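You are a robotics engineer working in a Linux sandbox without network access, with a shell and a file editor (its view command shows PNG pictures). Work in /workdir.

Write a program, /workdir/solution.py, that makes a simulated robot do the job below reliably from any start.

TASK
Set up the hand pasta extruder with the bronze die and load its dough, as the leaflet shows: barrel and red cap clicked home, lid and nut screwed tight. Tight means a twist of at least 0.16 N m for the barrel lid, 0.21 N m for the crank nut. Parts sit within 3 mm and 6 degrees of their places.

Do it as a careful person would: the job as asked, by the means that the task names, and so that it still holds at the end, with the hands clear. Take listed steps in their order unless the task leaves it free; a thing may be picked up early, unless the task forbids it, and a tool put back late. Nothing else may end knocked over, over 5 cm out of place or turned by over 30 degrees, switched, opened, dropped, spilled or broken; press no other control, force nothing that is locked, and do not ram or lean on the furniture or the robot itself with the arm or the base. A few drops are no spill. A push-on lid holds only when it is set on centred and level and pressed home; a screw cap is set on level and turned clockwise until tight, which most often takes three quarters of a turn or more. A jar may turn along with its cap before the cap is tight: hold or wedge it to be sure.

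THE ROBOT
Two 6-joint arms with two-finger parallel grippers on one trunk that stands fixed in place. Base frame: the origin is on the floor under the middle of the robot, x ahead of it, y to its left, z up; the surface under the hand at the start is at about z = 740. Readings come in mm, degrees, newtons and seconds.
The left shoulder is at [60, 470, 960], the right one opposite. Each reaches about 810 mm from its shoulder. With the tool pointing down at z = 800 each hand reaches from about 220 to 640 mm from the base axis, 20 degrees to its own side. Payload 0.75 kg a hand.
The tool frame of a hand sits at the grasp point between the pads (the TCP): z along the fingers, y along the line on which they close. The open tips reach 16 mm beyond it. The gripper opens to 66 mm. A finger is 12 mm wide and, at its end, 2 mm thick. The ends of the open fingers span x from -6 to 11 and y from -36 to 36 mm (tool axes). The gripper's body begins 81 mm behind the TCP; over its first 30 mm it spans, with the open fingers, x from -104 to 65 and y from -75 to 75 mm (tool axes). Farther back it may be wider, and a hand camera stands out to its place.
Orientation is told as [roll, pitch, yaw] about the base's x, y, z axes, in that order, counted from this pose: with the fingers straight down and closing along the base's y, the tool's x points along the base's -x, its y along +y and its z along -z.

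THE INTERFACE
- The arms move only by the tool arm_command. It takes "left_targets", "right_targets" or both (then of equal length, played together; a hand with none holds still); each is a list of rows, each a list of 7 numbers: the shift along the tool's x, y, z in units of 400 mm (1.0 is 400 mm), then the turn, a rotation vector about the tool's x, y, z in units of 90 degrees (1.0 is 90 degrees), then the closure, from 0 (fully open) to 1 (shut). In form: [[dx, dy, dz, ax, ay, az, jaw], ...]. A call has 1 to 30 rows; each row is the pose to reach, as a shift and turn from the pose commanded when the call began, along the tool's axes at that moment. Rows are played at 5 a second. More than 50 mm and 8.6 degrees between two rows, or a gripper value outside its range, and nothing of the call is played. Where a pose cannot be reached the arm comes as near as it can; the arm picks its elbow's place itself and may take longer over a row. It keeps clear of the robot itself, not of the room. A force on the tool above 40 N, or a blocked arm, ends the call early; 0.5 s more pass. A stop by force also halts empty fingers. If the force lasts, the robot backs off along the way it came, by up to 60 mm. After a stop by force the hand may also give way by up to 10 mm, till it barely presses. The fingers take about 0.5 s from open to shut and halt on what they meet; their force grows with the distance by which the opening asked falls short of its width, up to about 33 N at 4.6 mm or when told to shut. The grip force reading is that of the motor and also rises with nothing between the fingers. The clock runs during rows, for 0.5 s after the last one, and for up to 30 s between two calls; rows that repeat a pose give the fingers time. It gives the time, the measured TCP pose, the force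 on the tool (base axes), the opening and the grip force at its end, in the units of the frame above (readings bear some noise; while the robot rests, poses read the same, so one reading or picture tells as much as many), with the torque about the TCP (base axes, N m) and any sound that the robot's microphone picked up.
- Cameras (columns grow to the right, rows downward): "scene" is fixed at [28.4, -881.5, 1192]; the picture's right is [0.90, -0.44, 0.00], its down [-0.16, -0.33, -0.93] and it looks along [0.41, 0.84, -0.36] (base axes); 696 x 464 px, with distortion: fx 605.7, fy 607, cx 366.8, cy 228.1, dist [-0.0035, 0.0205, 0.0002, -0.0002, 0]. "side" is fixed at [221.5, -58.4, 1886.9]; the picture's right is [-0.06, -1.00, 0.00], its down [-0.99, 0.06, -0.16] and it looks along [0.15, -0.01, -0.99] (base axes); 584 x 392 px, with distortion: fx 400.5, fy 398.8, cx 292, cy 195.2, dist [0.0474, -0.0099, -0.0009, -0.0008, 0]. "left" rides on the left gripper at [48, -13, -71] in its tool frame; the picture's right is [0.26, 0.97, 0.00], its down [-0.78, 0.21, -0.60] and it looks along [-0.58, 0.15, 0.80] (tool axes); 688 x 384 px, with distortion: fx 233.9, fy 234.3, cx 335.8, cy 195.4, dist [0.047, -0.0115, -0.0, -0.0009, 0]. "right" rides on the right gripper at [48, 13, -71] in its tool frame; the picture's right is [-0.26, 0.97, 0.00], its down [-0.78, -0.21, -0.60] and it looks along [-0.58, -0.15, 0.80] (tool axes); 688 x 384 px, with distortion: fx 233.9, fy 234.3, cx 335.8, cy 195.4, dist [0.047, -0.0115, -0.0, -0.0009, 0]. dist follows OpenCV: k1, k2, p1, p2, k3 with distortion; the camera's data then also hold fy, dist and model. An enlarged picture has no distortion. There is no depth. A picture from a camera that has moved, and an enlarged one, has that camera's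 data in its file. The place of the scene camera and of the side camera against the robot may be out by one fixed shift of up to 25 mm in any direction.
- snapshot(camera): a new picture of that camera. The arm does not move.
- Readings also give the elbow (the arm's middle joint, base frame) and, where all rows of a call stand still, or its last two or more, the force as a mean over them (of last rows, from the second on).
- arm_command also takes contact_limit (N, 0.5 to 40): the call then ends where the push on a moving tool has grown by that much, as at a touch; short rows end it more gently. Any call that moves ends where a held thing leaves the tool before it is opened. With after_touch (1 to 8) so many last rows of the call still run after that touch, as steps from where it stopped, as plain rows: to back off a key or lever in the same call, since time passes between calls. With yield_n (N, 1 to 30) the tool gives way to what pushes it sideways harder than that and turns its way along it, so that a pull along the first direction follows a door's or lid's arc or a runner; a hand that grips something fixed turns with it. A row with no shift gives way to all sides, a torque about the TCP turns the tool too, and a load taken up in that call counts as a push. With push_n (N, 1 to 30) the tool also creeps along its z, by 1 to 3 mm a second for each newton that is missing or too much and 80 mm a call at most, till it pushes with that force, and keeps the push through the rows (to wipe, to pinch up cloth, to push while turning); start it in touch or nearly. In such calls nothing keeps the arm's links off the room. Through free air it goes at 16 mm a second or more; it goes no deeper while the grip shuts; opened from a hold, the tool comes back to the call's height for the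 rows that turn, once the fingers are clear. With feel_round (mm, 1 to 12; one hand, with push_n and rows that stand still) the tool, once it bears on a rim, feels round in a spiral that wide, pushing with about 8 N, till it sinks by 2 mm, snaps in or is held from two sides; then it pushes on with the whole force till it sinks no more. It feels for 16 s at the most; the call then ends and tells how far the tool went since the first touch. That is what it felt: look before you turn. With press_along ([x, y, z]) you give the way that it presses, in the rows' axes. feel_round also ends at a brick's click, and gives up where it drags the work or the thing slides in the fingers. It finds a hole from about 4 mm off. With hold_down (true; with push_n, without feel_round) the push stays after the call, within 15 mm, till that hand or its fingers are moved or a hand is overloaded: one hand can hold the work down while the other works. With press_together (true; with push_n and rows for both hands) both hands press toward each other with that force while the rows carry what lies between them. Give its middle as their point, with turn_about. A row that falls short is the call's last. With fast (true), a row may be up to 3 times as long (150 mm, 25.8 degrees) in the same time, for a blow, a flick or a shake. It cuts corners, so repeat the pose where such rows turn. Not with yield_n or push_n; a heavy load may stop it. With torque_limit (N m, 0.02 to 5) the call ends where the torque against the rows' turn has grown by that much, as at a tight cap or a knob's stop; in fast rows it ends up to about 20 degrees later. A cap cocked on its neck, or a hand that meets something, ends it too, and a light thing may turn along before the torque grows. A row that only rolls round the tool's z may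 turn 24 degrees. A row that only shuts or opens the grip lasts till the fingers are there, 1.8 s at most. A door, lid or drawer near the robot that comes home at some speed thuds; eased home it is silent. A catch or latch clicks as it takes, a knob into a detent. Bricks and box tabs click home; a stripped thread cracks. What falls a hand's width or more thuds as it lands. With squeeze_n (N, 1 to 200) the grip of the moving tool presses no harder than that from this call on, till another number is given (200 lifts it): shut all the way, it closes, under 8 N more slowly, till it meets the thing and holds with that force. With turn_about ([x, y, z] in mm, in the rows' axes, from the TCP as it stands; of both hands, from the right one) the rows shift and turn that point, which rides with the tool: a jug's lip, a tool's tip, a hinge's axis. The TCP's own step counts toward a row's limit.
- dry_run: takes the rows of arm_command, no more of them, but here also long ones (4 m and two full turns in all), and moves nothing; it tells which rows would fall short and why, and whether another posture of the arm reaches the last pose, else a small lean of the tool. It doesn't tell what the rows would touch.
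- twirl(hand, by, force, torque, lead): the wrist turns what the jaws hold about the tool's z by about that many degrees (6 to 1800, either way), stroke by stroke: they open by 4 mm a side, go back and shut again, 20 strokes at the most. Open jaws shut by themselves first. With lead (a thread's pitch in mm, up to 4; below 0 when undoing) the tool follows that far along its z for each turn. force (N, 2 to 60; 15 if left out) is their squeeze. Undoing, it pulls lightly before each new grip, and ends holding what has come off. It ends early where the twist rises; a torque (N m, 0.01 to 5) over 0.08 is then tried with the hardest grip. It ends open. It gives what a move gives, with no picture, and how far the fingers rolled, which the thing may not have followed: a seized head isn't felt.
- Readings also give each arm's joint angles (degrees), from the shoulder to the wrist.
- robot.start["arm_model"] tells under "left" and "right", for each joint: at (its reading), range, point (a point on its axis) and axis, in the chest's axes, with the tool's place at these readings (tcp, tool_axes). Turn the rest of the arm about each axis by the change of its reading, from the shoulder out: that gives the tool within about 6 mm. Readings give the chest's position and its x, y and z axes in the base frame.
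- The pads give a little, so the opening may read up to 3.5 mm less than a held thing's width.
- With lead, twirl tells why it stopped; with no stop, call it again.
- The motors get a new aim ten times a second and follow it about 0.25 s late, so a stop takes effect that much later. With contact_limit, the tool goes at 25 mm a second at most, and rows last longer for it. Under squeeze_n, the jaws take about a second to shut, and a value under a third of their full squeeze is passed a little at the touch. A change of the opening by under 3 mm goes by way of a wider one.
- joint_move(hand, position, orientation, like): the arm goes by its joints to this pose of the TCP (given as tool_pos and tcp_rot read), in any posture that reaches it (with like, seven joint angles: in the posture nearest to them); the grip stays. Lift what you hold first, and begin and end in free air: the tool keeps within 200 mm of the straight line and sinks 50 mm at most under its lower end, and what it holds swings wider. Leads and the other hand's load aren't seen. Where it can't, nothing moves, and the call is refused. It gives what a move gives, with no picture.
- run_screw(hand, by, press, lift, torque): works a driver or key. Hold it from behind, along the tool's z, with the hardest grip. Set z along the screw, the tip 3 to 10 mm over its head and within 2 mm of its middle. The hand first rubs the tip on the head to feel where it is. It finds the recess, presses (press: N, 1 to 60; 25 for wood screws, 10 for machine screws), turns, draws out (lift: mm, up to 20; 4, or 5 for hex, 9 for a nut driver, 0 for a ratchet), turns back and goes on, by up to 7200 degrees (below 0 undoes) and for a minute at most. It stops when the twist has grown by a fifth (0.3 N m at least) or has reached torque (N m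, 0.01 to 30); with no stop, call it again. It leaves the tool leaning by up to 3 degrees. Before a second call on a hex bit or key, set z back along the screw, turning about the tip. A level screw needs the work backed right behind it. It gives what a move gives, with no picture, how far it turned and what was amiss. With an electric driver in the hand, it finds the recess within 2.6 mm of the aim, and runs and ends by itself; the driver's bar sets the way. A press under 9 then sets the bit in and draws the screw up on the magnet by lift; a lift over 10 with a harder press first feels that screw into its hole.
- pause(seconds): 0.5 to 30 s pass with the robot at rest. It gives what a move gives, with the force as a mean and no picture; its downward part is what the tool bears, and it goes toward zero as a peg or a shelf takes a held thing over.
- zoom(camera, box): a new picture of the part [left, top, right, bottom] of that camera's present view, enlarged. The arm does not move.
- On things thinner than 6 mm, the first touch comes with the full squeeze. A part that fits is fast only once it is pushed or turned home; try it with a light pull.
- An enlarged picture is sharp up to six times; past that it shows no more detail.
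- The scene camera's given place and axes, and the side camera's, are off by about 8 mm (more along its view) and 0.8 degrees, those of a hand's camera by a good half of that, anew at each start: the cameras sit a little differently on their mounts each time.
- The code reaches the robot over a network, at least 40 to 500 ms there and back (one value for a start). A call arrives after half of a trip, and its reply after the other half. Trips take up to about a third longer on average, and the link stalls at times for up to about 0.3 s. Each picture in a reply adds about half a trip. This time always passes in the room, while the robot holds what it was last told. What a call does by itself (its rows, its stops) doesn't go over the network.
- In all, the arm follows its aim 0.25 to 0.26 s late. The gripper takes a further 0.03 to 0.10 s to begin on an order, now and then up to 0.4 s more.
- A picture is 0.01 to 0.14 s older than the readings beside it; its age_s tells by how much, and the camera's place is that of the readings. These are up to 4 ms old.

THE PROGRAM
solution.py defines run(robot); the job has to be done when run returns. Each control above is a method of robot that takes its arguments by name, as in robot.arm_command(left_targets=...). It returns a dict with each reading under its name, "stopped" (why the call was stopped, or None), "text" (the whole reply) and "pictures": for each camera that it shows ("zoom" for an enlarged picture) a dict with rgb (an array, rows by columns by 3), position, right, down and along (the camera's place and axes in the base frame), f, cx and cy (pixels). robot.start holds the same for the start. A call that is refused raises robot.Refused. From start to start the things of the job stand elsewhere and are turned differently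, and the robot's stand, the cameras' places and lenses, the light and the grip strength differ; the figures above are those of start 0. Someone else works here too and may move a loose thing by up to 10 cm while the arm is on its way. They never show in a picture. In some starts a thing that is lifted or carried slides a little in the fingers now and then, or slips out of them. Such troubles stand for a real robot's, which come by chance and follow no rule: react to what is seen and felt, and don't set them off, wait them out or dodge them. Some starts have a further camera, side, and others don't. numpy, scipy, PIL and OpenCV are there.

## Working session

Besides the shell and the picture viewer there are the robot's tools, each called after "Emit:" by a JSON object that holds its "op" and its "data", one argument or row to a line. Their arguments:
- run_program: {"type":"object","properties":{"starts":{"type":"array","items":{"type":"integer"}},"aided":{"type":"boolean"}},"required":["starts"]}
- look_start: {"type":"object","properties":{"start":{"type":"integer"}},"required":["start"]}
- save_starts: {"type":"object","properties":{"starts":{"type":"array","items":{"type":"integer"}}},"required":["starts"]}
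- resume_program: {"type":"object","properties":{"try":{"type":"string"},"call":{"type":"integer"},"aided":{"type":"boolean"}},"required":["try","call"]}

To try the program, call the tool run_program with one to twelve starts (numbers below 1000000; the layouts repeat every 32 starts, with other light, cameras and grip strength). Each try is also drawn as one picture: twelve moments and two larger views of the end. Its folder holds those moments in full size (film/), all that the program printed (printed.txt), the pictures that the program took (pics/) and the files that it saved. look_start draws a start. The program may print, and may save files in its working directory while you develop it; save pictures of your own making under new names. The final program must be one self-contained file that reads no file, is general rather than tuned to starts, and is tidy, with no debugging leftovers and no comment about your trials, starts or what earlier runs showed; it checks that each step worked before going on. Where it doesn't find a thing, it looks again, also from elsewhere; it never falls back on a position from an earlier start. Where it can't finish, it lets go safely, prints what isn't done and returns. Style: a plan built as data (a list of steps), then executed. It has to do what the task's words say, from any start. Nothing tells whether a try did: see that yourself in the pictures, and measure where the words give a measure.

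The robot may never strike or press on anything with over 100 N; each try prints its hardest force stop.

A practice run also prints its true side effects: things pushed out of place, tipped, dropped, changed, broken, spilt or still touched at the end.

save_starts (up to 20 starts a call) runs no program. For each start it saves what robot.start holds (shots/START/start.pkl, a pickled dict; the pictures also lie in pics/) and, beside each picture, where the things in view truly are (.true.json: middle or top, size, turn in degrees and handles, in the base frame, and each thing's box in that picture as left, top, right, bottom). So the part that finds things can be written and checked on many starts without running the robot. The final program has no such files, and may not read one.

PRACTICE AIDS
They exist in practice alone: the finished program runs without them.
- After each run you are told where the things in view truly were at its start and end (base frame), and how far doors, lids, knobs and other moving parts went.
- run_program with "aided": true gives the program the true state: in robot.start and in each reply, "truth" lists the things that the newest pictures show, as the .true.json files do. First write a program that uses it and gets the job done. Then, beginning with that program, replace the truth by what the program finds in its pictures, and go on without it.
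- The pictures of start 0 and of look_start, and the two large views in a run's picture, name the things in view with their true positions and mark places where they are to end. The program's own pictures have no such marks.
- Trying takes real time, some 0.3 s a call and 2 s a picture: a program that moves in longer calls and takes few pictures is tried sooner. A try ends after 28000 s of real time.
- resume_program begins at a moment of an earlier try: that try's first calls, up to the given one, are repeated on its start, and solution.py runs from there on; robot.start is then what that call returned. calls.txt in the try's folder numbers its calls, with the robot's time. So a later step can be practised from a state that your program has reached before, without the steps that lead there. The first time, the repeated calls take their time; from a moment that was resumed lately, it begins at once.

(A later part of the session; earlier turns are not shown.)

```bash
cd /workdir && cat src/75_parts_finding.py; cat src/87_checking.py src/90_plan.py
```

```text
# ---------------------------------------------------------------- finding the parts

CAMERA_DOUBT = loose(0.7, 0.7, 0.15, 0.15)
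SEEN = 0.6    # the share of a model's edges that a close look has to confirm


def doubt(part, across, up, tip, spin):
    """The covariance of a part's pose; a round part is kept from turning about its axis."""
    covariance = loose(across, up, tip, spin)
    if not part.kind.period:
        axis = part.pose[:3, 2]
        keep = np.eye(3) - 0.999 * (np.eye(3) if part.kind is KINDS["ball"] else np.outer(axis, axis))
        covariance[3:, 3:] = keep @ covariance[3:, 3:] @ keep
    return covariance


def at_rest(part):
    """How far off the known pose of a part may be that lies somewhere."""
    return 8, 2, 0.3 if lean(part.pose) < 2 and part.pose[2, 3] < TABLE + 4 else 2, 8


def match(views, part, play, poses, least=SEEN):
    """Fits a part to the views from each of the poses and keeps the best fit. Tells whether the views confirm it."""
    before, cameras, fits = part.pose, {view.camera: view.camera.pose for view in views[1:]}, []
    for pose in poses:
        part.pose = pose
        fit([(view, part) for view in views], {part: doubt(part, *play)} | dict.fromkeys(cameras, CAMERA_DOUBT),
            (8, 5, 3, 1.5, 0.8)[play[0] < 5:])
        fits.append((confirmed(views, [part], 0.25) - min(0.003 * norm(gap(poses[0], part.pose)), 0.06), part.pose))
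        for camera, place in cameras.items():
            camera.pose = place
    support, pose = max(fits, key=first)
    part.pose = pose; log('  sight', part.name, gap(before, part.pose), support, len(poses), len(views)); show('sight' + part.name, views, [part])  #dev
    part.pose = pose if support >= least else before
    return support >= least


def sight(hand, part, play):
    """Looks at a part from where the hand is and corrects its pose. Tells whether it was seen there."""
    return match([hand.zoom(part.points, 12)], part, play, [part.pose])


def look_at(cell, points, distance, slope, **wishes):
    """Takes the hand on that side to where it sees the points."""
    hand = max(cell.hands, key=lambda hand: own_side(hand, points.mean(0))[1])
    if norm((hand.other.tool.middle - points.mean(0))[:2]) < 330:
        park(hand.other)
    hand.open()
    go(hand, hand.linkage.tool(hand.vantage(points, distance, slope, **wishes)))
    return hand


def sweep(ghost, views, poses, half):
    """Slides a model over the table from each of the poses. Returns the (score, pose) that most edges agree with."""
    steps = np.array(list(itertools.product(*[np.arange(-half, half + 1, 3.0)] * 2, [0])))
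    best = (-np.inf, None)
    for pose in poses:
        ghost.pose, total, count = pose, np.zeros(len(steps)), 0.6
        for view in views:
            line = Outline(view, ghost, 90)
            if len(line.rows) > 3:
                line.project()
                pixels = np.clip(view.project(line.points + steps[:, None])[0] + 0.5, 0, view.size - 1).astype(int)
                facing = np.int32(bearing(line.across) / 22.5 + 8.5) % 8
                total += line.share * view.grain[facing, pixels[..., 1], pixels[..., 0]].mean(1)
                count += line.share
        best = max(best, (total.max() / count / 100, shift(*steps[total.argmax()]) @ pose), key=first)
    return best


class Search:
    """The search for loose things in some wide views of a stretch of the table."""

    def __init__(self, cell, views, middle=None, half=(280, 600)):
        self.cell, self.views, self.palettes = cell, views, [Palette(view, cell["stand"]) for view in views]
        self.middle, self.half = carry(cell["stand"].pose, (30, 0, 0)) if middle is None else middle, np.array(half)
        for thing in list(cell.things):
            self.know(thing)

    def know(self, thing):
        for palette in self.palettes:
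            palette.leave_out(thing)
            palette.view.screens += [thing] * (thing not in palette.view.screens)
        self.cell.note(thing)

    def views_of(self, ghost):
        return sorted(self.views, key=lambda view: -Outline(view, ghost, 30).share / norm(view.eye - ghost.middle))[:6]

    def refine(self, ghost, tip):
        fit([(view, ghost) for view in self.views_of(ghost)], {ghost: doubt(ghost, 5, 3, tip, 6)}, (7, 5, 3), 120)

    def find_leaflet(self):
        leaflet = Part("leaflet", self.cell["stand"].pose @ shift(210))
        leaflet.pose = sweep(leaflet, self.views_of(leaflet)[::2], leaflet.pose @ turn("z", range(-10, 11, 2)), 150)[1]
        self.refine(leaflet, 0.1)
        self.know(leaflet)

    def spots(self, kind, rests, count):
        """Places that have the colour of a thing, the likeliest first."""
        found = [choice for rest in rests for choice in places(kind, rest, self.palettes, self.middle, self.half, count)]
        spots = []
        for _, pose in sorted(found, key=first, reverse=True):
            spot = np.r_[carry(pose, kind.shape.middle)[:2], TABLE]
            if all(norm(spot - other) > 35 for other in spots):
                spots.append(spot)
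        return spots[:count]

    def guesses(self, part, rests, spots, half, step=9):
        """Poses near the spots that agree with the views' edges: sure ones at once, the best of the others at last."""
        ghost, unsure = Part(part.name, part.pose), []
        poses = np.array([turn("z", yaw) @ shift(*-carry(rest, part.shape.middle)[:2]) @ rest for rest in rests
                          for yaw in range(0, 360 if part.kind.period or 1 < lean(rest) < 179 else 1, step)])
        for spot in spots:
            ghost.pose = shift(*spot) @ poses[0]
            score, pose = sweep(ghost, self.views_of(ghost)[::2], shift(*spot) @ poses, half)
            log('  guess', part.name, spot, score, carry(pose, part.shape.middle), lean(pose))  #dev
            if score > 0.3:
                yield pose
            elif score > 0.12:
                unsure.append((score, pose))
        yield from (pose for _, pose in sorted(unsure, key=first, reverse=True)[:3])

    def find(self, part, poses, tip=0.5):
        """Has a close look at each pose until the part is seen there. Tells whether it was."""
        for pose in poses:
            ghost = Part(part.name, pose)
            self.refine(ghost, tip)
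            others = [thing for thing in self.cell.things if thing.name not in ("block", "wall")]
            inside = np.any([thing.distance(ghost.points) < 2 for thing in others], 0)
            hits, seen = sum(palette.count(part.kind.colour, ghost.points) for palette in self.palettes)
            log('  check', part.name, inside.mean(), hits / max(seen, 1))  #dev
            if inside.mean() < 0.55 and hits >= 0.2 * seen:
                if sight(look_at(self.cell, ghost.points, 260, 55), ghost, at_rest(ghost)):
                    part.pose = ghost.pose
                    self.know(part)
                    return True
        return False

    def quickly(self, part):
        rests = part.kind.rests[:3 if part.name in ("barrel", "crank") else 1]
        return self.find(part, self.guesses(part, rests, self.spots(part.kind, rests, 3), 45))

    def thoroughly(self, part, spots=()):
        rests = part.kind.rests
        return self.find(part, self.guesses(part, rests, self.spots(part.kind, rests, 5 - len(spots)) + list(spots), 66))

    def as_leaning(self, part):
        rolls = range(0, part.kind.period or 1, 30)
        rests = [part.kind.lowered(turn("x", tip) @ turn("z", roll)) for tip in (15, 35, 55, 72) for roll in rolls]
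        return self.find(part, self.guesses(part, rests, self.spots(part.kind, part.kind.rests, 3), 54, 15), 10)


def survey(cell):
    """Finds all that is on the table."""
    search = Search(cell, cell.views)
    if not cell["leaflet"]:
        search.find_leaflet()
    for look in (search.quickly, search.thoroughly, search.as_leaning):
        cell.missing = [part for part in list(cell.missing) if not look(part) and part.kind.grips]
    for part in list(cell.missing):
        find_again(cell, part)
    cell.floor, cell.views = TABLE, []


def find_again(cell, part):
    """Looks for a missing part round where it was last known, and then all over the table."""
    last, views = np.r_[part.middle[:2], TABLE], []
    for hand in cell.hands:
        hand.rise()
    cell.floor = TABLE + 2 * part.shape.radius
    try:
        area, postures = last + carry(turn("z", ALL_ROUND[::2]), [(40, 0, 5), (110, 0, 5)]).reshape(-1, 3), []
        for _ in range(5):
            hand = look_at(cell, area, 320, 65, unlike=postures)
            postures.append(hand.joints)
            views.append(hand.zoom())
        near = Search(cell, views, last, 170)
        on_stand = [last + RAILS * UP] if norm(last - cell["stand"].middle) < 190 else []
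        if not near.thoroughly(part, [last] + on_stand):
            far = Search(cell, views + [view for hand in cell.hands for _, view in overlook(hand)])
            if not (far.thoroughly(part) or near.as_leaning(part)):
                raise Trouble(f"the {part.name} is not found")
    finally:
        cell.floor = TABLE
# ---------------------------------------------------------------- before and after the fitting

def bring_out(cell):
    """Moves the parts to the front that the growing extruder would wall in before their turn has come."""
    steps = [step for _, step in PLAN if isinstance(step, Put)]
    parts, walled = [cell[step.names[0]] for step in steps], []
    things, lying = list(cell.things), [part.pose for part in parts]
    cell.things[:] = [thing for thing in things if thing not in parts]
    sooner = [least_of(efforts(cell, part, part.pose, LIFT)) for part in parts]
    for step, part, now in zip(steps, parts, sooner):
        later = least_of(efforts(cell, part, part.pose, LIFT))
        walled += [part] * bool(later > max(now + 2, HARD - 2))
        if later > 4: log('walled', part.name, now, later)  #dev
        part.pose = cell[step.names[1]].pose @ step.seat
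        cell.note(part)
    cell.things[:] = things
    for part, pose in zip(parts, lying):
        part.pose = pose
    for part in walled:
        make_room(cell, part, part.pose, LIFT)
        set_aside(cell, part)


def inspect(cell):
    """Measures the whole extruder with both hands' cameras."""
    points = np.concatenate([cell[name].points for name in ("barrel", "crank", "wire arm", "pan")])
    built, across = [thing for thing in cell.things if cell["stand"] in thing.chain()], None
    for hand in cell.hands:
        hand.open()
        hand.travel(hand.vantage(points, 300, 35, across, ignore=built))
        across = (points.mean(0) - hand.camera.pose[:3, 3]) * [1, 1, 0]
    views = [hand.zoom(points, 10) for hand in cell.hands]
    for name in ("crank", "wire arm"):
        part, poses = cell[name], cell[name].pose @ turn("z", range(-30, 31, 2))
        part.pose = max(poses, key=lambda pose: sum(Outline(view, Body(part.shape, pose)).support(1) for view in views))
    if measure(cell, views, cell["barrel"], (0.15, 0.5, 2, 1)) < 0.5:
        raise Trouble("the extruder is not made out")


def straighten(cell):
    """Presses the barrel upright by its lid, as the work on it may have tilted it in the ring."""
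    step = Screw("lid", 0, 0, 0)
    step.cell, step.part = cell, cell["lid"]
    for attempt in range(5):
        inspect(cell)
        log('straighten', lean(cell["barrel"].pose), brief('nut', 'stand'))  #dev
        if lean(cell["barrel"].pose) < 0.45 + 0.08 * attempt:
            return
        hand, step.tool, low, high = step.prepare()
        pose, offset = step.pose((low + high) / 2), (step.part.pose - step.axis)[:2, 3]
        go(hand, shift(*offset) @ pose @ shift(z=-STAND_OFF))
        hand.engage(step.part.kind.grips[0])
        close_in(hand, shift(*offset) @ pose)
        grasp(hand, step.part)
        hand.glide(shift(*-0.3 * attempt * offset) @ pose, 2, 14 * DOWN)
        release(hand)
    raise Trouble("the barrel stays tilted")


def align(cell):
    """Leads the crank and the wire arm to where the leaflet shows them."""
    for _ in range(4):
        swings = [(cell["crank"], CRANK_KNOB, CRANK_END), (cell["wire arm"], WIRE_KNOB, WIRE_END)]
        misses = [wrap(bearing((inv(cell["stand"].pose) @ part.pose)[:, 0]) - end) for part, _, end in swings]
        log('align', np.array(misses), brief('crank', 'wire arm'))  #dev
        if np.abs(misses).max() < 2.4:
            return
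        for (part, knob, end), miss in zip(swings, misses):
            if abs(miss) >= 2.4:
                lead(cell, part, knob, end - 0.6 * np.sign(miss))
                release(cell.hands[0])
        inspect(cell)
    raise Trouble("the crank or the wire arm stays askew")


def stand_back(cell):
    for hand in cell.hands:
        park(hand)
# ---------------------------------------------------------------- the plan

PLAN = [
    ("look over the table and calibrate the arms", get_bearings),
    ("find the parts", survey),
    ("bring out the parts that lie close behind the stand", bring_out),
    ("slide the pan under the ring", Put("pan", "stand", shift(-8.6, 0, RAILS) @ turn("z", 90), (4.5,), 55,
                                         way=[shift(z=18), shift(-50, 0, 18), shift(-105, 0, 20)], slant=1.5)),
    ("hang the wire arm on the post", Put("wire arm", "stand", POST @ shift(z=52.2) @ turn("z", WIRE_END), (31.1,), 9)),
    ("lay the bronze die in the ring", Put("die", "stand", shift(z=69.3), (21.7,), 30)),
    ("click the red cap on the post", Put("cap", "stand", POST @ shift(z=72.6), (10.3,), 9, (6, 10, 14, 20))),
    ("click the barrel into the ring", Put("barrel", "stand", shift(z=77) @ turn("z", -90), (14,), 32, (12, 16, 20, 26))),
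    ("set the funnel on the hopper", Put("funnel", "barrel", HOPPER @ shift(z=97), (8,), 25)),
    ("lower the auger into the barrel", Put("auger", "barrel", shift(z=14) @ turn("z", 135), (136,), 26, leeway=2.8)),
    ("set the lid on the barrel", Put("lid", "barrel", shift(z=147.1), (55, 29.5, 9), 30)),
    ("screw the lid tight", Screw("lid", 138.1, 3, 1050)),
    ("put the crank on the auger", Key("crank", "auger", shift(z=155.1), (33.7, 20.5), 11, leeway=4, slant=9)),
    ("set the nut on the auger", Put("nut", "auger", shift(z=183.1), (5.3,), 14)),
    ("screw the nut tight", ScrewNut("nut", 176.7, 1, 2190)),
    ("stand the barrel upright", straighten),
    ("turn the crank and the wire arm to their places", align),
    ("load the first dough ball", Load("first ball", 31)),
    ("load the second dough ball", Load("second ball", 59.5)),
    ("put the pusher on the dough", Put("pusher", "barrel", HOPPER @ shift(z=89), (44, 16), 26)),
    ("take the hands away", stand_back),
]
ATTEMPTS = 7


def free_hands(cell):
    for hand in cell.hands * 3:
        with contextlib.suppress(Trouble):
            let_go(hand)


def carry_out(cell, step):
    """Does a step, starting it anew after each mishap. Returns the last trouble if it never works."""
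    cell.heard = ""
    for _ in range(ATTEMPTS):
        try:
            step(cell)
            return None
        except Trouble as trouble:
            last = trouble
            mishap(cell, trouble)  #dev
            free_hands(cell)
    return last


def run(robot):
    cell = Cell(robot)
    for done, (text, step) in enumerate(PLAN):
        log('STEP', text)  #dev
        trouble = carry_out(cell, step)
        save(cell, text)  #dev
        if trouble:
            carry_out(cell, stand_back)
            print(f"Could not {text}: {trouble}.")
            print("Not done: " + "; ".join(text for text, _ in PLAN[done:]) + ".")
            return
    print("The extruder is set up and loaded.")
```

```bash
cd /workdir && cat src/80_handling.py
```

```text
# ---------------------------------------------------------------- choosing grips

STAND_OFF = 70.0
RETREAT = np.array([shift(z=-back) for back in np.linspace(0, STAND_OFF, 15)])
LIFT = np.array([shift(z=15), shift(z=50)])
SLANTED_LIFTS = [np.array([shift(*carry(turn("z", heading), (out, 0, up)) * share) for share in (0.3, 1)])
                 for out, up in ((30, 45), (60, 30), (90, 15)) for heading in range(0, 360, 45)]
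IN_HAND = (3, 3, 4, 4)
SLIDES = np.array([shift(x, 0, z) for x in (0, -7, 7) for z in (0, -7, 7)] + list(turn("y", (-36, -24, -12, 12, 24, 36))))
TURNING_LOAD = 140000    # a part's bulk, in points of its skin, times its lever at which it may turn in the fingers
EASY = 9.0    # the effort above which a part had better be set down and taken anew
HARD = 8.0    # the effort at one end of a move above which it is worth making room


def effort(hand, part, pose, way, grip, tools):
    """What it costs to take or leave the part at a pose, for tool poses in its frame; infinite if it cannot be done.

    `way` lists the shifts by which the held part passes on its way from that pose.
    """
    empty = [pose @ tools @ shift(z=-back) for back in (0, 8, 20, 40, STAND_OFF)]
    postures = hand.linkage.joints(np.array(empty + [step @ pose @ tools for step in way]))
    costs = hand.strain(postures).max(0) + (lean(empty[0] @ turn("x", 180)) / 60) ** 2
    costs[np.ptp(postures, axis=0).max(-1) > 60] = np.inf
    levers = np.cross(pose[:3, :3] @ (part.kind.centre - grip.place), UP)
    costs += np.abs(empty[0][..., :3, 1] @ levers * len(part.shape.skin) / TURNING_LOAD) ** 3
    for failure in hand.failures:
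        costs += 5 * np.exp(-(((empty[0] - failure) / [0.7, 0.7, 0.7, 30]) ** 2).sum((-1, -2)))
    room, ghost = np.full(costs.shape, 30.0), Part(part.name, pose)
    floor = min(TABLE, ghost.points[:, 2].min())
    for k, batch in enumerate(postures):
        fit_so_far = np.isfinite(costs) & (room > 1)
        if fit_so_far.any():
            free = hand.room(batch[fit_so_far], hand.cell.but(part), grip.opening)
            if k < len(empty):
                free = np.minimum(free, 4 * hand.room(batch[fit_so_far], [ghost], grip.opening, floor) - 1)
            room[fit_so_far] = np.minimum(room[fit_so_far], free)
    return np.where(room > 1, costs + 8 / np.maximum(room, 1), np.inf)


def efforts(cell, part, pose, way, alike=False):
    """The efforts for both hands and all grips; with `alike`, any pose that looks like this one will do."""
    table, period = {}, part.kind.period
    for hand, grip in itertools.product(cell.hands, part.kind.grips):
        twins = part.kind.twins(np.eye(4)) if alike and period else np.eye(4)[None]
        costs = effort(hand, part, pose, way, grip, twins[:, None, None] @ grip.poses).min(0)
        table[hand, grip] = costs.min(1, keepdims=True) if alike and not period else costs
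    return table


def least_of(table):
    return min(costs.min() for costs in table.values())


def cheapest(taking, leaving):
    """The (cost, hand, grip, tool pose) that does best for both ends of a move."""
    choices = []
    for (hand, grip), costs in taking.items():
        costs = costs + leaving[hand, grip] + grip.cost
        best = np.unravel_index(costs.argmin(), costs.shape)
        choices.append((costs[best], hand, grip, grip.poses[best]))
    return min(choices, key=first)


def best_twin(hand, goal, way):
    """Of the poses that look like the goal, the one to which the held part is brought most easily."""
    part = hand.held
    twins = part.kind.twins(np.eye(4))
    costs = effort(hand, part, goal, way, hand.grip, twins @ inv(part.local))
    if np.isinf(costs.min()):
        postures = hand.linkage.joints(goal @ twins @ inv(part.local))
        costs = -np.minimum(hand.room(postures, hand.cell.but(part), hand.grip.opening), hand.linkage.slack(postures))
    return goal @ twins[costs.argmin()]


def way_up(cell, part):
    """The shifts by which a part is lifted: straight up, or out from under what overhangs it."""
    def room(lift):
        path = part.points + np.outer(np.linspace(0, 1, 9), lift[-1, :3, 3])[:, None]
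        away = np.min([thing.distance(path.reshape(-1, 3)) for thing in cell.but(part)], 0).reshape(9, -1).min(1)
        return min(away[1:].min() - min(away[0], 6), -0.5)

    return LIFT if room(LIFT) == -0.5 else max([LIFT] + SLANTED_LIFTS, key=room)


def free_places(cell, part, shunned=(), rest=np.eye(4)):
    """Poses for a part at roomy places on the table, before the stand and to either side of it."""
    front = cell["stand"].pose[0, 3] + TOP_MIDDLE[0] - TOP_HALF[0]
    rest = shift(*-carry(rest, part.shape.middle)[:2]) @ rest
    reach = norm(carry(rest, part.shape.skin)[:, :2], axis=1).max() + 5
    grid = np.array(list(itertools.product(np.arange(front + reach + 25, 520, 10), np.arange(-450, 451, 10.0))))
    others = np.concatenate([thing.points for thing in cell.things if thing is not part])
    room = cKDTree(others[:, :2]).query(grid)[0] - reach
    for thing in shunned:
        room[norm(grid - thing.middle[:2], axis=1) < thing.shape.radius + reach + 40] = -999
    spots = []
    for wish in ((330, 0), (380, -130), (380, 130), (400, -280), (400, 280)):
        k = (np.minimum(room, 55) - 0.2 * norm(grid - wish, axis=1)).argmax()
        if room[k] > 12 and all(norm(grid[k] - spot) > 50 for spot in spots):
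            spots.append(grid[k])
    yaws = range(0, 360 if 1 < lean(rest) < 179 else part.kind.period or 1, 45)
    return [shift(*spot, TABLE) @ turn("z", yaw) @ rest for spot in spots for yaw in yaws]


def stopover(cell, part, taking, leaving, shunned=()):
    """The (effort, first move, pose) of the best way to the goal by way of a place on the table."""
    best = (np.inf, None, None)
    for pose in free_places(cell, part, shunned):
        onward = cheapest(efforts(cell, part, pose, LIFT), leaving)[0]
        if onward < best[0]:
            move = cheapest(taking, efforts(cell, part, pose, LIFT, True))
            best = min(best, (move[0] + onward, move, pose), key=first)
        if best[0] < EASY + least_of(taking):
            break
    return best


def best_pivot(cell, part, taking, leaving):
    """Like a stopover, but for a part that is not let go: the hand tilts round it, by the angle given last."""
    best = (np.inf, None, None, None)
    usable = [key for key in taking if np.isfinite(taking[key].min(0) + leaving[key].min(0)).any()]
    for pose, (hand, grip) in itertools.product(free_places(cell, part), usable):
        halfway = effort(hand, part, pose, LIFT, grip, grip.poses)
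        for heading in range(halfway.shape[1]):
            for low, high in stretches(np.isfinite(halfway[:, heading])):
                legs = [(costs[hand, grip] + halfway)[low:high + 1, heading] for costs in (taking, leaving)]
                start, end = low + np.argmin(legs, 1)
                move = (np.min(legs, 1).sum() + grip.cost, hand, grip, grip.poses[start, heading])
                best = min(best, (move[0], move, pose, TILTS[end] - TILTS[start]), key=first)
        if best[0] < EASY:
            break
    return best


# ---------------------------------------------------------------- handling a part

def close_in(hand, pose, within=2.5):
    """Moves the fingers along their length to a pose, and again with a corrected aim if they miss it."""
    offset = np.zeros(3)
    for attempt in range(3):
        if attempt:
            hand.glide(shift(*offset) @ pose @ shift(z=-25), 8)
        hand.glide(shift(*offset) @ pose, 8)
        miss = gap(hand.tool.pose, pose)[:3]
        log('  close in', miss)  #dev
        if norm(miss) < within + attempt:
            return
        offset += np.clip(0.6 * miss, -2.5, 2.5)
    raise Trouble(f"the {hand.side} hand does not get there")


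def grasp(hand, part):
    hand.shut(hand.grip.squeeze)
    if not -5 < hand.width - hand.grip.width < 2.5:
        raise Trouble(f"the {part.name} is not between the fingers")


def take(hand, part, grip, tool, lift):
    """Lifts a part with the tool at a given pose in its frame, unless it is no longer where it was."""
    planned = part.pose @ tool
    hand.failures.append(planned)
    go(hand, planned @ shift(z=-STAND_OFF))
    hand.open()
    if not sight(hand, part, at_rest(part)):
        hand.cell.note(part, found=False)
        return False
    moved = gap(planned, part.pose @ tool)
    log('take', part.name, hand.side, 'tilt', 180 - lean(tool), 'moved', moved)  #dev
    if norm(moved) < 8:
        hand.engage(grip)
        close_in(hand, part.pose @ tool)
        grasp(hand, part)
        hand.held, part.home = part, part.pose
        part.ride(hand.tool)
        part.local = shift(y=-carry(part.local, grip.place)[1]) @ part.local
        bring(hand, lift @ part.pose)
        check_hold(hand)
    hand.failures.pop()
    return hand.held is part


def bring(hand, pose, pace=8.0, wrench=None):
    """Moves the held part straight to a pose."""
    hand.glide(pose @ inv(hand.held.local), pace, wrench)


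def swing(hand, axis, tool, end, pace, **options):
    """Takes the tool, given in the frame `axis`, round that frame's z axis to an angle."""
    start = end + wrap(bearing((inv(axis) @ hand.tool.pose @ inv(tool))[:, 0]) - end)
    hand.trace(axis @ turn("z", np.linspace(start, end, 120)) @ tool, abs(end - start) / pace, **options)


def check_hold(hand):
    """Measures how the part sits in the fingers, in which it may have slid or turned. In doubt both hands look."""
    part, other = hand.held, hand.other
    if hand.width > hand.grip.width - 8:
        view, pads = hand.zoom(part.points, 18), hand.tool.pose @ shift(2, 0, 8)
        if match([view], part, IN_HAND, [part.pose], 0.78):
            return
        if other.unseen(part.points, other.tool.pose, [part]) > 0.4 or norm(part.middle - other.tool.middle) > 450:
            other.open()
            other.travel(other.vantage(part.points, 280, 30, part.middle - view.eye, ignore=[part]))
        if match([view, other.zoom(part.points, 25)], part, IN_HAND, pads @ SLIDES @ inv(pads) @ part.pose, 0.5):
            return
    raise Trouble(f"the {part.name} has slipped")


def release(hand):
    """Opens the fingers and draws them back."""
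    if hand.held:
        hand.held.ride(None)
    opening, hand.held, hand.grip = hand.grip.opening, None, None
    hand.open(min(max(opening, hand.width + 6), 66))
    poses = hand.tool.pose @ RETREAT
    slack = hand.linkage.slack(hand.linkage.joints(poses))
    hand.glide(poses[np.minimum.accumulate(slack) >= min(slack[0], -2)][-1], 10)


def lower(hand, pose):
    """Stands the held part at a pose on the table, even if it cannot be made out in the fingers."""
    part = hand.held
    go(hand, LIFT[-1] @ pose @ inv(part.local))
    with contextlib.suppress(Trouble):
        check_hold(hand)
    bring(hand, shift(z=15) @ pose)
    bring(hand, shift(z=-2) @ pose, 3)
    log('  set down', gap(pose, part.pose))  #dev


def set_down(hand, pose):
    part = hand.held
    lower(hand, pose)
    release(hand)
    part.pose = pose


def pivot(hand, pose, angle):
    """Stands the held part on the table, tilts the hand round it in a light pinch, and lifts it again."""
    part = hand.held
    lower(hand, pose)
    park(hand.other)
    hand.shut(3)
    axis, pose = hand.tool.pose @ shift(*carry(part.local, hand.grip.place)) @ turn("x", 90), part.pose
    try:
        swing(hand, axis, inv(axis) @ hand.tool.pose, angle, 2.5)
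    finally:
        part.pose = pose
    log('  pivot', angle, carry(part.local, hand.grip.place), hand.width, hand.reply['grasp_force'])  #dev
    grasp(hand, part)
    bring(hand, LIFT[-1] @ pose)
    check_hold(hand)


def make_room(cell, part, pose, way, alike=False):
    """The efforts for a part at a pose, after moving off any loose parts that bar the way there."""
    def difficulty(gone):
        for other in gone:
            cell.note(other, found=False)
        table, load = efforts(cell, part, pose, way, alike), carry(way @ pose, part.kind.probes).reshape(-1, 3)
        hit = alike and any(other.distance(load).min() < 6 for other in cell.loose_parts(part))
        for other in gone:
            cell.note(other)
        return min(least_of(table), 50) + 50 * hit, table

    now, table = difficulty([])
    if now < HARD:
        return table
    barring = cell.loose_parts(Part(part.name, pose))[:6]
    enough = max(difficulty(barring)[0] + 3, HARD)
    for other in barring[::-1] if now > enough else ():
        if difficulty([thing for thing in barring if thing is not other])[0] < enough:
            barring.remove(other)
    for other in barring if now > enough else ():
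        set_aside(cell, other, Part(part.name, way[-1] @ pose))
    return difficulty([])[1]


def set_aside(cell, part, *shunned):
    for _ in range(4):
        if part in cell.missing:
            find_again(cell, part)
        taking = efforts(cell, part, part.pose, LIFT)
        cost, move, pose = stopover(cell, part, taking, dict.fromkeys(taking, 0), [part, *shunned])
        log('aside', part.name, cost)  #dev
        if np.isinf(cost):
            break
        if take(move[1], part, *move[2:], LIFT[-1]):
            return set_down(move[1], best_twin(move[1], pose, LIFT))
    raise Trouble(f"the {part.name} cannot be moved aside")


def fetch(cell, part, goal, way, lift=None):
    """Takes up a part in a grip in which it can be brought to the goal. Returns the hand.

    The barrel hardly stands by itself, so it is not let go on the way if that can be helped.
    """
    leaving, tippy = make_room(cell, part, goal, way, True), part.name == "barrel"
    for _ in range(8):
        if part in cell.missing:
            find_again(cell, part)
        lift = way_up(cell, part) if lift is None else lift
        taking = make_room(cell, part, part.pose, lift)
        move = cheapest(taking, leaving)
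        plans = [(move[0], move, None, None)]
        if move[0] > (EASY if len(lift) > 1 else 50):
            cost, move, pose = stopover(cell, part, taking, leaving)
            plans.append((cost + 20 * tippy, move, pose, None))
            plans += [best_pivot(cell, part, taking, leaving)] if tippy else []
        cost, move, pose, angle = min(plans, key=first)
        log('fetch', part.name, *[p[0] for p in plans], *([] if pose is None else [pose[:2, 3], bearing(pose[:, 0]), angle]), '' if lift is LIFT else lift[-1, :3, 3])  #dev
        if np.isinf(cost):
            raise Trouble(f"there is no way to grip the {part.name}")
        hand = move[1]
        if take(hand, part, *move[2:], lift[-1]):
            if angle:
                pivot(hand, pose, angle)
            if pose is None or angle is not None:
                return hand
            set_down(hand, best_twin(hand, pose, LIFT))
        lift = None
    raise Trouble(f"the {part.name} could not be taken")


def put_away(hand):
    """Sets the held part down where it lay, or else in whatever way its place in the fingers allows."""
    part = hand.held
    poses = [pose for rest in part.kind.rests for pose in free_places(hand.cell, part, rest=rest)]
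    choices = []
    for pose in [part.home] * bool(part.home[2, 3] < TABLE + 45) + poses:
        twins = part.kind.twins(np.eye(4))
        costs = effort(hand, part, pose, LIFT, hand.grip, twins @ inv(part.local)) + lean(pose) / 10
        choices.append((costs.min() + 3 * (pose is not part.home), pose @ twins[costs.argmin()]))
    set_down(hand, min(choices, key=first)[1])


def let_go(hand):
    """Frees a hand after a mishap: what it still holds goes back where it lay, what it has lost is listed as missing."""
    part = hand.held
    if part:
        with contextlib.suppress(Stopped):
            hand.wait(8)
        if hand.width > 3 or sight(hand, part, IN_HAND):
            put_away(hand)
        else:
            hand.cell.note(part, found=False)
    if hand.grip:
        release(hand)
```

```bash
cd /workdir && cat src/85_fitting.py
```

```text
# ---------------------------------------------------------------- fitting a part

HOVER = 14.0
PLAY = {"barrel": loose(0.15, 0.15, 1, 1), "auger": loose(0.2, 0.15, 0.2, 4), "crank": loose(0.5, 0.3, 2, 3),
        "wire arm": loose(0.2, 0.2, 1, 4)}
SWINGING = ("wire arm", "auger", "crank")


def measure(cell, views, part, play, least=0.4):
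    """Fits all that is built so far, and one more part, to the views. Returns how well that part is confirmed.

    A poor fit is tried again with a wider reach; one that is confirmed by less than `least` is discarded.
    """
    built = [thing for thing in cell.things if cell["stand"] in thing.chain() or thing is part]
    free = {thing: PLAY[thing.name] for thing in built if thing.name in PLAY} | {part: doubt(part, *play)}
    cameras = {view.camera: CAMERA_DOUBT for view in views}
    before = {body: body.local for body in free | cameras}
    fits = []
    start = part.pose  #dev
    for scale, reaches in ((1, (4, 2, 1, 0.6)), (4, (7, 5, 3, 2, 1, 0.6)), (6, (13, 9, 5, 3, 2, 1, 0.6))):
        fit(list(itertools.product(views, built)), {body: scale * free[body] for body in free} | cameras, reaches)
        support = confirmed(views, [part])
        fits.append((support + confirmed(views, built) - scale / 200, support, {body: body.local for body in before}))
        for body in before:
            body.local = before[body]
        if support > 0.75:
            break
    _, support, best = max(fits, key=first)
    for body in best if support >= least else ():
        body.local = best[body]
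    log('  measure', part.name, gap(start, part.pose), 'sup', *[f[1] for f in fits], f"lean {lean(cell['barrel'].pose):.1f}" if cell['barrel'].rides else ''); show('m' + part.name, views, [part] + [b for b in built if b is not part])  #dev
    return support


class Put:
    """The step of putting a part on its seat, given in the frame of its base.

    `catches` are the heights over the seat at which it may catch on its way down; `radius` is that of the joint.
    A part that has to click is pressed with each of the `forces` until it does. It may end `leeway` mm
    off its seat and tilted by `slant` degrees.
    """

    def __init__(self, part, base, seat, catches, radius, forces=(), way=None, leeway=2.3, slant=4.5):
        self.leeway, self.slant = leeway, slant
        self.names, self.seat, self.catches, self.radius, self.forces = (part, base), seat, catches, radius, forces
        self.way = np.array(way or [shift(z=catches[0] / 2), shift(z=catches[0] + 25)])

    @property
    def goal(self):
        return self.base.pose @ self.seat

    @property
    def height(self):
        return gap(self.goal, self.part.pose)[2]

    def joint(self, height):
        """Points round the place where the part's foot is at a given height."""
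        rim = [(self.radius, 0, height + z) for z in (-20, -5, 10, 25)]
        return carry(self.goal @ turn("z", ALL_ROUND[::4]), rim).reshape(-1, 3)

    def __call__(self, cell):
        self.cell, (self.part, self.base) = cell, (cell[name] for name in self.names)
        if self.part in cell.missing:
            self.seek()
        if self.part.rides or self.miss < 1 and (not self.forces or "snap" in cell.heard):
            return self.part.ride(self.base)
        self.offer()
        try:
            self.insert()
            self.press()
        except Trouble:
            for step in self.way[self.way[:, 2, 3] > self.height]:
                bring(self.hand, step @ self.goal)
            raise
        release(self.hand)
        self.verify()

    @property
    def miss(self):
        """How far the part is from its seat, as a share of what is allowed."""
        off, period, middle = inv(self.goal) @ self.part.pose, self.part.kind.period, self.part.shape.middle
        shifts, spin = [off[:3, 3]], 0
        if self.part.name not in SWINGING:
            shifts, spin = shifts + [carry(off, middle) - middle], period and wrap(bearing(off[:, 0]), period)
        return max(norm(shifts, axis=1).max() / self.leeway, lean(off) / self.slant, abs(spin) / 4)

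    @property
    def astray(self):
        return norm(gap(self.goal, self.part.pose)[:2])

    def seek(self):
        """Looks for a part that was lost: on its seat, if it was lost near it, else on the table."""
        part = self.part
        if self.astray < 40:
            poses = [self.goal @ shift(z=height) for height in (0, 4, *self.catches)] + [part.pose]
            points = carry(np.array(poses), part.kind.probes).reshape(-1, 3)
            for slope in (40, 60):
                if match([look_at(self.cell, points, 220, slope).zoom(points, 12)], part, (3, 5, 10, 10), poses):
                    return self.cell.note(part)
        find_again(self.cell, part)

    def offer(self):
        """Brings the part over its seat, with the other hand's camera looking on."""
        part, there = self.part, self.astray < 15 and self.height > -8
        self.hand = hand = fetch(self.cell, part, self.goal, self.way, np.array([shift(z=3)]) if there else None)
        if there and self.astray < 15:
            self.seat = min(part.kind.twins(self.seat), key=lambda seat: norm(self.base.pose @ seat - part.pose))
        else:
            self.seat = inv(self.base.pose) @ best_twin(hand, self.goal, self.way)
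            go(hand, self.way[-1] @ self.goal @ inv(part.local))
        tool = self.goal @ inv(part.local)
        joint = self.joint(self.catches[-1])
        across = (joint.mean(0) - hand.camera.pose[:3, 3]) * [1, 1, 0]
        ghosts = hand.ghost(tool) + hand.ghost(tool @ shift(z=-STAND_OFF)) + hand.ghost(self.way[0] @ tool)
        hand.other.open()
        hand.other.travel(hand.other.vantage(joint, 200, 20, across, ignore=[part, self.base], avoid=ghosts))
        check_hold(hand)

    def views(self, points):
        """Views of the part and of some points from both hands."""
        hand = self.hand
        views = [looker.zoom(np.r_[self.part.points, points], 8) for looker in (hand, hand.other)]
        if self.part.shape.radius > 45:
            views.append(hand.other.zoom(points, 8))
            views[-1].camera = views[-2].camera
        return views

    def gauge(self):
        """Measures the held part against those that it is to join."""
        views = self.views(np.r_[self.joint(self.height), self.joint(self.catches[-1])])
        if measure(self.cell, views, self.part, IN_HAND, SEEN) < SEEN:
            check_hold(self.hand)
            measure(self.cell, views, self.part, IN_HAND)

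    def insert(self):
        """Lowers the part past each place where it may catch; where it does, lifts it and aims anew."""
        hand, part, offset = self.hand, self.part, np.zeros(3)
        bring(hand, self.goal @ shift(z=self.catches[0] + HOVER), 6)
        for catch in self.catches:
            self.gauge()
            for attempt in range(12):
                if self.height < catch - 2.5:
                    break
                if attempt:
                    bring(hand, shift(*offset) @ self.goal @ shift(z=catch + HOVER), 6)
                    self.gauge()
                bring(hand, shift(*offset) @ self.goal @ shift(z=catch - 9), 3)
                miss = gap(self.goal @ shift(z=self.height), part.pose)
                log('  peck', catch, self.height, miss, 'offset', offset)  #dev
                offset[:2] = np.clip(offset[:2] - 0.5 * miss[:2], -3, 3)
            else:
                raise Trouble(f"the {part.name} does not go on")
        if self.height > 1:
            bring(hand, self.goal @ shift(z=-1), 4)
        log('  down', gap(self.goal, part.pose))  #dev

    def press(self):
        for force in self.forces:
            if "snap" in self.cell.heard:
                break
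            bring(self.hand, self.goal, 3, force * DOWN)
            log('  press', force, gap(self.goal, self.part.pose))  #dev

    def verify(self):
        part = self.part
        part.ride(self.base)
        part.local = self.seat
        support = measure(self.cell, self.views(self.joint(0)), part, (1, 2, 2, 3))
        log('  VERIFY', part.name, gap(self.goal, part.pose), self.miss, support, brief(part.name))  #dev
        if support < 0.5 or self.miss > 1:
            part.ride(None)
            self.cell.note(part, found=bool(support >= 0.5))
            raise Trouble(f"the {part.name} is not on its seat")


class Key(Put):
    """The step of putting the crank on the auger's square, pointing to the left and toward the robot."""

    def offer(self):
        seats = self.base.kind.twins(self.seat)
        self.seat = seats[np.abs(wrap(bearing((self.base.pose @ seats)[:, :, 0]) - 125)).argmin()]
        super().offer()


class Load(Put):
    """The step of letting a ball go in the mouth of the funnel, so that it comes to lie at a given height in the hopper."""

    def __init__(self, part, height):
        super().__init__(part, "barrel", HOPPER @ shift(z=133), (6,), 26)
        self.rest = HOPPER @ shift(z=height)

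    def insert(self):
        hand, poses = self.hand, self.goal @ np.array([shift(z=-depth) for depth in range(14)])
        self.gauge()
        postures = hand.linkage.joints(poses @ inv(self.part.local))
        clear = hand.room(postures, self.cell.but(self.part), hand.grip.opening) > 3
        bring(hand, poses[np.minimum.accumulate(clear[1:]).sum()], 5)
        log('  down', gap(self.goal, self.part.pose))  #dev

    def loaded(self):
        """Looks down the hopper for the ball."""
        part, last = self.part, self.part.pose
        part.ride(self.base)
        part.local = self.rest
        top = part.points[part.points[:, 2] > part.middle[2]]
        view = look_at(self.cell, top, 200, 90, ignore=[part]).zoom(top, 20)
        there = bool(measure(self.cell, [view], part, (1.5, 2, 0.1, 0.1)) > 0.5)
        log('  VERIFY', part.name, gap(self.base.pose @ self.rest, part.pose), there, true('ball'))  #dev
        self.cell.note(part, there)
        if not there:
            part.ride(None)
            part.pose = last
        return there

    def seek(self):
        if not (self.astray < 40 and self.loaded()):
            find_again(self.cell, self.part)

    def verify(self):
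        if not self.loaded():
            raise Trouble(f"the {self.part.name} is not in the hopper")


# ---------------------------------------------------------------- turning things

def workable(hand, path, things, opening):
    """Which postures of a path are in easy reach, clear of the things, and near the one before."""
    fine = hand.linkage.slack(path) > 4
    if fine.any():
        fine[fine] = hand.room(path[fine], things, opening) > 1
    fine[1:] &= ~(np.abs(np.diff(path, axis=0)).max(1) > 20)
    return fine


def lead(cell, part, knob, angle):
    """Takes a swinging part's knob loosely between the left fingers and leads it to an angle on the stand."""
    hand, stand = cell.hands[0], cell["stand"]
    axis = shift(*part.pose[:3, 3]) @ turn("z", bearing(stand.pose[:, 0]))
    start = angle + wrap(bearing((inv(axis) @ part.pose)[:, 0]) - angle)
    angles = np.linspace(start, angle, int(abs(start - angle) / 5) + 2)
    choices = []
    for heading, tilt in itertools.product((0, 165, 180, 195, 210), range(20, 76, 5)):
        tool = pointing(knob.place, heading, tilt) @ shift(-2, 0, -4)
        paths = [hand.linkage.joints(axis @ turn("z", angles) @ tool @ shift(z=-back)) for back in (0, STAND_OFF)]
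        if all(workable(hand, path, cell.but(part), knob.opening).all() for path in paths):
            choices.append((hand.strain(np.array(paths)).max() - tilt / 20 + (wrap(heading, 180) / 25) ** 2, tool))
    if not choices:
        raise Trouble(f"the {part.name} cannot be led round")
    tool = min(choices, key=first)[1]
    log('lead', start, 180 - lean(tool), bearing(tool[:, 2]))  #dev
    go(hand, axis @ turn("z", start) @ tool @ shift(z=-STAND_OFF))
    hand.engage(knob)
    close_in(hand, axis @ turn("z", start) @ tool, 4)
    hand.open(knob.width + 2)
    swing(hand, axis, tool, angle, 3)
    hub = part.rides if part.rides.name in PLAY else part
    hub.local = hub.local @ turn("z", angle - start)


class Screw:
    """The step of screwing the lid down, stroke by stroke. It runs freely for about `run` degrees."""

    FIRM = 0.55    # a reading of the twist in N m that leaves a good margin over the joints' friction

    def __init__(self, part, seat, pitch, run):
        self.name, self.seat, self.pitch, self.run = part, seat, pitch, run

    def __call__(self, cell):
        self.cell, self.part = cell, cell[self.name]
        part, grip = self.part, self.part.kind.grips[0]
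        self.hand, self.tool, low, high = self.prepare()
        hand, middle = self.hand, (low + high) / 2
        log('screw', hand.side, 180 - lean(self.tool), low, high)  #dev
        hand.travel(hand.linkage.joints(self.pose(middle) @ shift(z=-STAND_OFF)))
        hand.engage(grip)
        close_in(hand, self.pose(middle))
        while self.run > 10:
            self.regrip(high)
            angle = min(high - low, self.run)
            self.run -= angle
            try:
                swing(hand, self.axis, self.tool, high - angle, 7, torque_limit=0.45)
            except Stopped:
                self.run = min(self.run, 2 * angle)
            self.sink(angle)
            hand.open(grip.opening)
        self.tighten(low, high)
        swing(hand, self.axis, self.tool, middle, 7)
        release(hand)
        support = measure(cell, [hand.zoom(part.points, 25)], part, (0.1, 1.5, 0.1, 0.1))
        log('  VERIFY', part.name, part.local[2, 3] - self.seat, support, brief(part.name, 'auger', 'barrel'))  #dev
        if support < 0.55 or abs(part.local[2, 3] - self.seat) > 2:
            raise Trouble(f"the {part.name} is not down")

    def prepare(self):
        stroke = self.best_stroke(self.cell.hands)
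        park(stroke[0].other)
        return stroke

    @property
    def axis(self):
        return self.cell["stand"].pose @ shift(z=self.part.pose[2, 3] - TABLE)

    def pose(self, heading):
        return self.axis @ turn("z", heading) @ self.tool

    def sink(self, angle):
        self.part.local = shift(z=max(self.part.local[2, 3] - self.pitch * angle / 360, self.seat))

    def best_stroke(self, hands, avoid=()):
        """The hand, its tool pose and its lowest and highest heading for the best stroke round the part."""
        grip, headings, strokes = self.part.kind.grips[0], np.arange(-150, 151, 2.5), []
        things = self.cell.but(self.part) + list(avoid)
        for hand, tool in itertools.product(hands, grip.poses[(TILTS >= 30) & (TILTS <= 90), 0]):
            paths = [hand.linkage.joints(self.axis @ turn("z", headings) @ tool @ shift(z=-back)) for back in (0, 25)]
            fine = np.all([workable(hand, path, things, grip.opening) for path in paths], 0)
            fine &= np.abs(headings - bearing((self.axis - hand.linkage.shoulder)[:, 3])) < 70
            for low, high in stretches(fine):
                way_in = self.axis @ turn("z", headings[(low + high) // 2]) @ tool @ RETREAT
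                if workable(hand, hand.linkage.joints(way_in), things, grip.opening).all():
                    worth = min(headings[high] - headings[low], 120) + lean(tool) / 4
                    strokes.append((worth, hand, tool, headings[low], headings[high]))
        if not strokes:
            raise Trouble(f"the {self.name} is out of reach")
        return max(strokes, key=first)[1:]

    def regrip(self, heading):
        """Swings the open fingers round to a heading and shuts them on the part where it is seen."""
        hand, part = self.hand, self.part
        swing(hand, self.axis, self.tool, heading, 7)
        if measure(self.cell, [hand.zoom(part.points, 20)], part, (0.05, 0.1, 0.1, 0.1)) < 0.5:
            raise Trouble(f"the {part.name} is not on its thread")
        pose = shift(*(part.pose - self.axis)[:2, 3]) @ self.pose(heading)
        log('  stroke', self.run, gap(pose, hand.tool.pose)[:3], brief(part.name, 'auger'))  #dev
        if norm(gap(hand.tool.pose, pose)[:3]) > 3:
            hand.glide(pose @ shift(z=-20))
            close_in(hand, pose, 3)
        grasp(hand, part)

    def tighten(self, low, high):
        """Turns on by small steps until the twist is firm."""
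        hand = self.hand
        for _ in range(int(600 / (high - low))):
            self.regrip(high)
            for heading in np.arange(high - 4, low, -4):
                hand.glide(self.pose(heading))
                self.sink(4)
                hand.zoom(); log('  tighten', heading, hand.reply['torque'][2], hand.width, brief(self.name))  #dev
                if hand.reply["torque"][2] > self.FIRM:
                    return hand.open(hand.grip.opening)
            hand.open(hand.grip.opening)
        raise Trouble(f"the {self.name} does not get tight")


class ScrewNut(Screw):
    """The step of screwing the nut down while the other hand keeps the crank, and so the auger, from turning."""

    STIFF = 0.12    # N m; from this twist on it is some 100 degrees to the thread's end

    def __call__(self, cell):
        super().__call__(cell)
        release(self.hand.other)

    def prepare(self):
        left, right = self.cell.hands
        lead(self.cell, self.cell["crank"], CRANK_KNOB, CRANK_END + 3)
        return self.best_stroke([right], left.bodies)

    def tighten(self, low, high):
        """Turns on to the thread's end, where the fingers slide on the nut.

        The twist is told by how far the crank pushes the other hand aside. The turning hand pushes back
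        with the same force, so that the barrel is not levered out of its ring.
        """
        hand, holder, crank = self.hand, self.hand.other, self.cell["crank"]
        rest, push = holder.tool.pose, -crank.pose[:3, 1]
        high = min(high, bearing(crank.pose[:, 0]) + 15)
        low, stiff = max(low, high - 55), 0
        for _ in range(int(900 / (high - low))):
            self.regrip(high)
            force = 0.0
            for heading in np.arange(high - 9, low, -9):
                hand.glide(shift(*hand.softness @ push * force) @ self.pose(heading))
                self.sink(9)
                yielded = gap(rest, holder.tool.pose)[:3] @ push / (push @ holder.softness @ push)
                force = np.clip(yielded + min(2 * yielded, 0.8), 0, 4)
                stiff += 9 * (force * HANDLE[0, 3] / 1000 > self.STIFF)
                hand.cell.robot.zoom(camera='scene',box=[0,0,696,464]); log('  tighten', heading, force * .086, stiff, hand.reply['torque'][2], hand.width, brief(self.name, 'auger'))  #dev
                if hand.width < hand.grip.width - 2.2:
                    break
            hand.glide(self.pose(heading + 3 * force))
            hand.open(hand.grip.opening)
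            if stiff > 170:
                return
        raise Trouble("the nut does not get tight")


CRANK_KNOB, CRANK_END = Grip((86.5, 0, 42), 21.8, play=12), 90.0
WIRE_KNOB, WIRE_END = Grip((134.6, 0, 12), 14.8, play=10), 164.5
```

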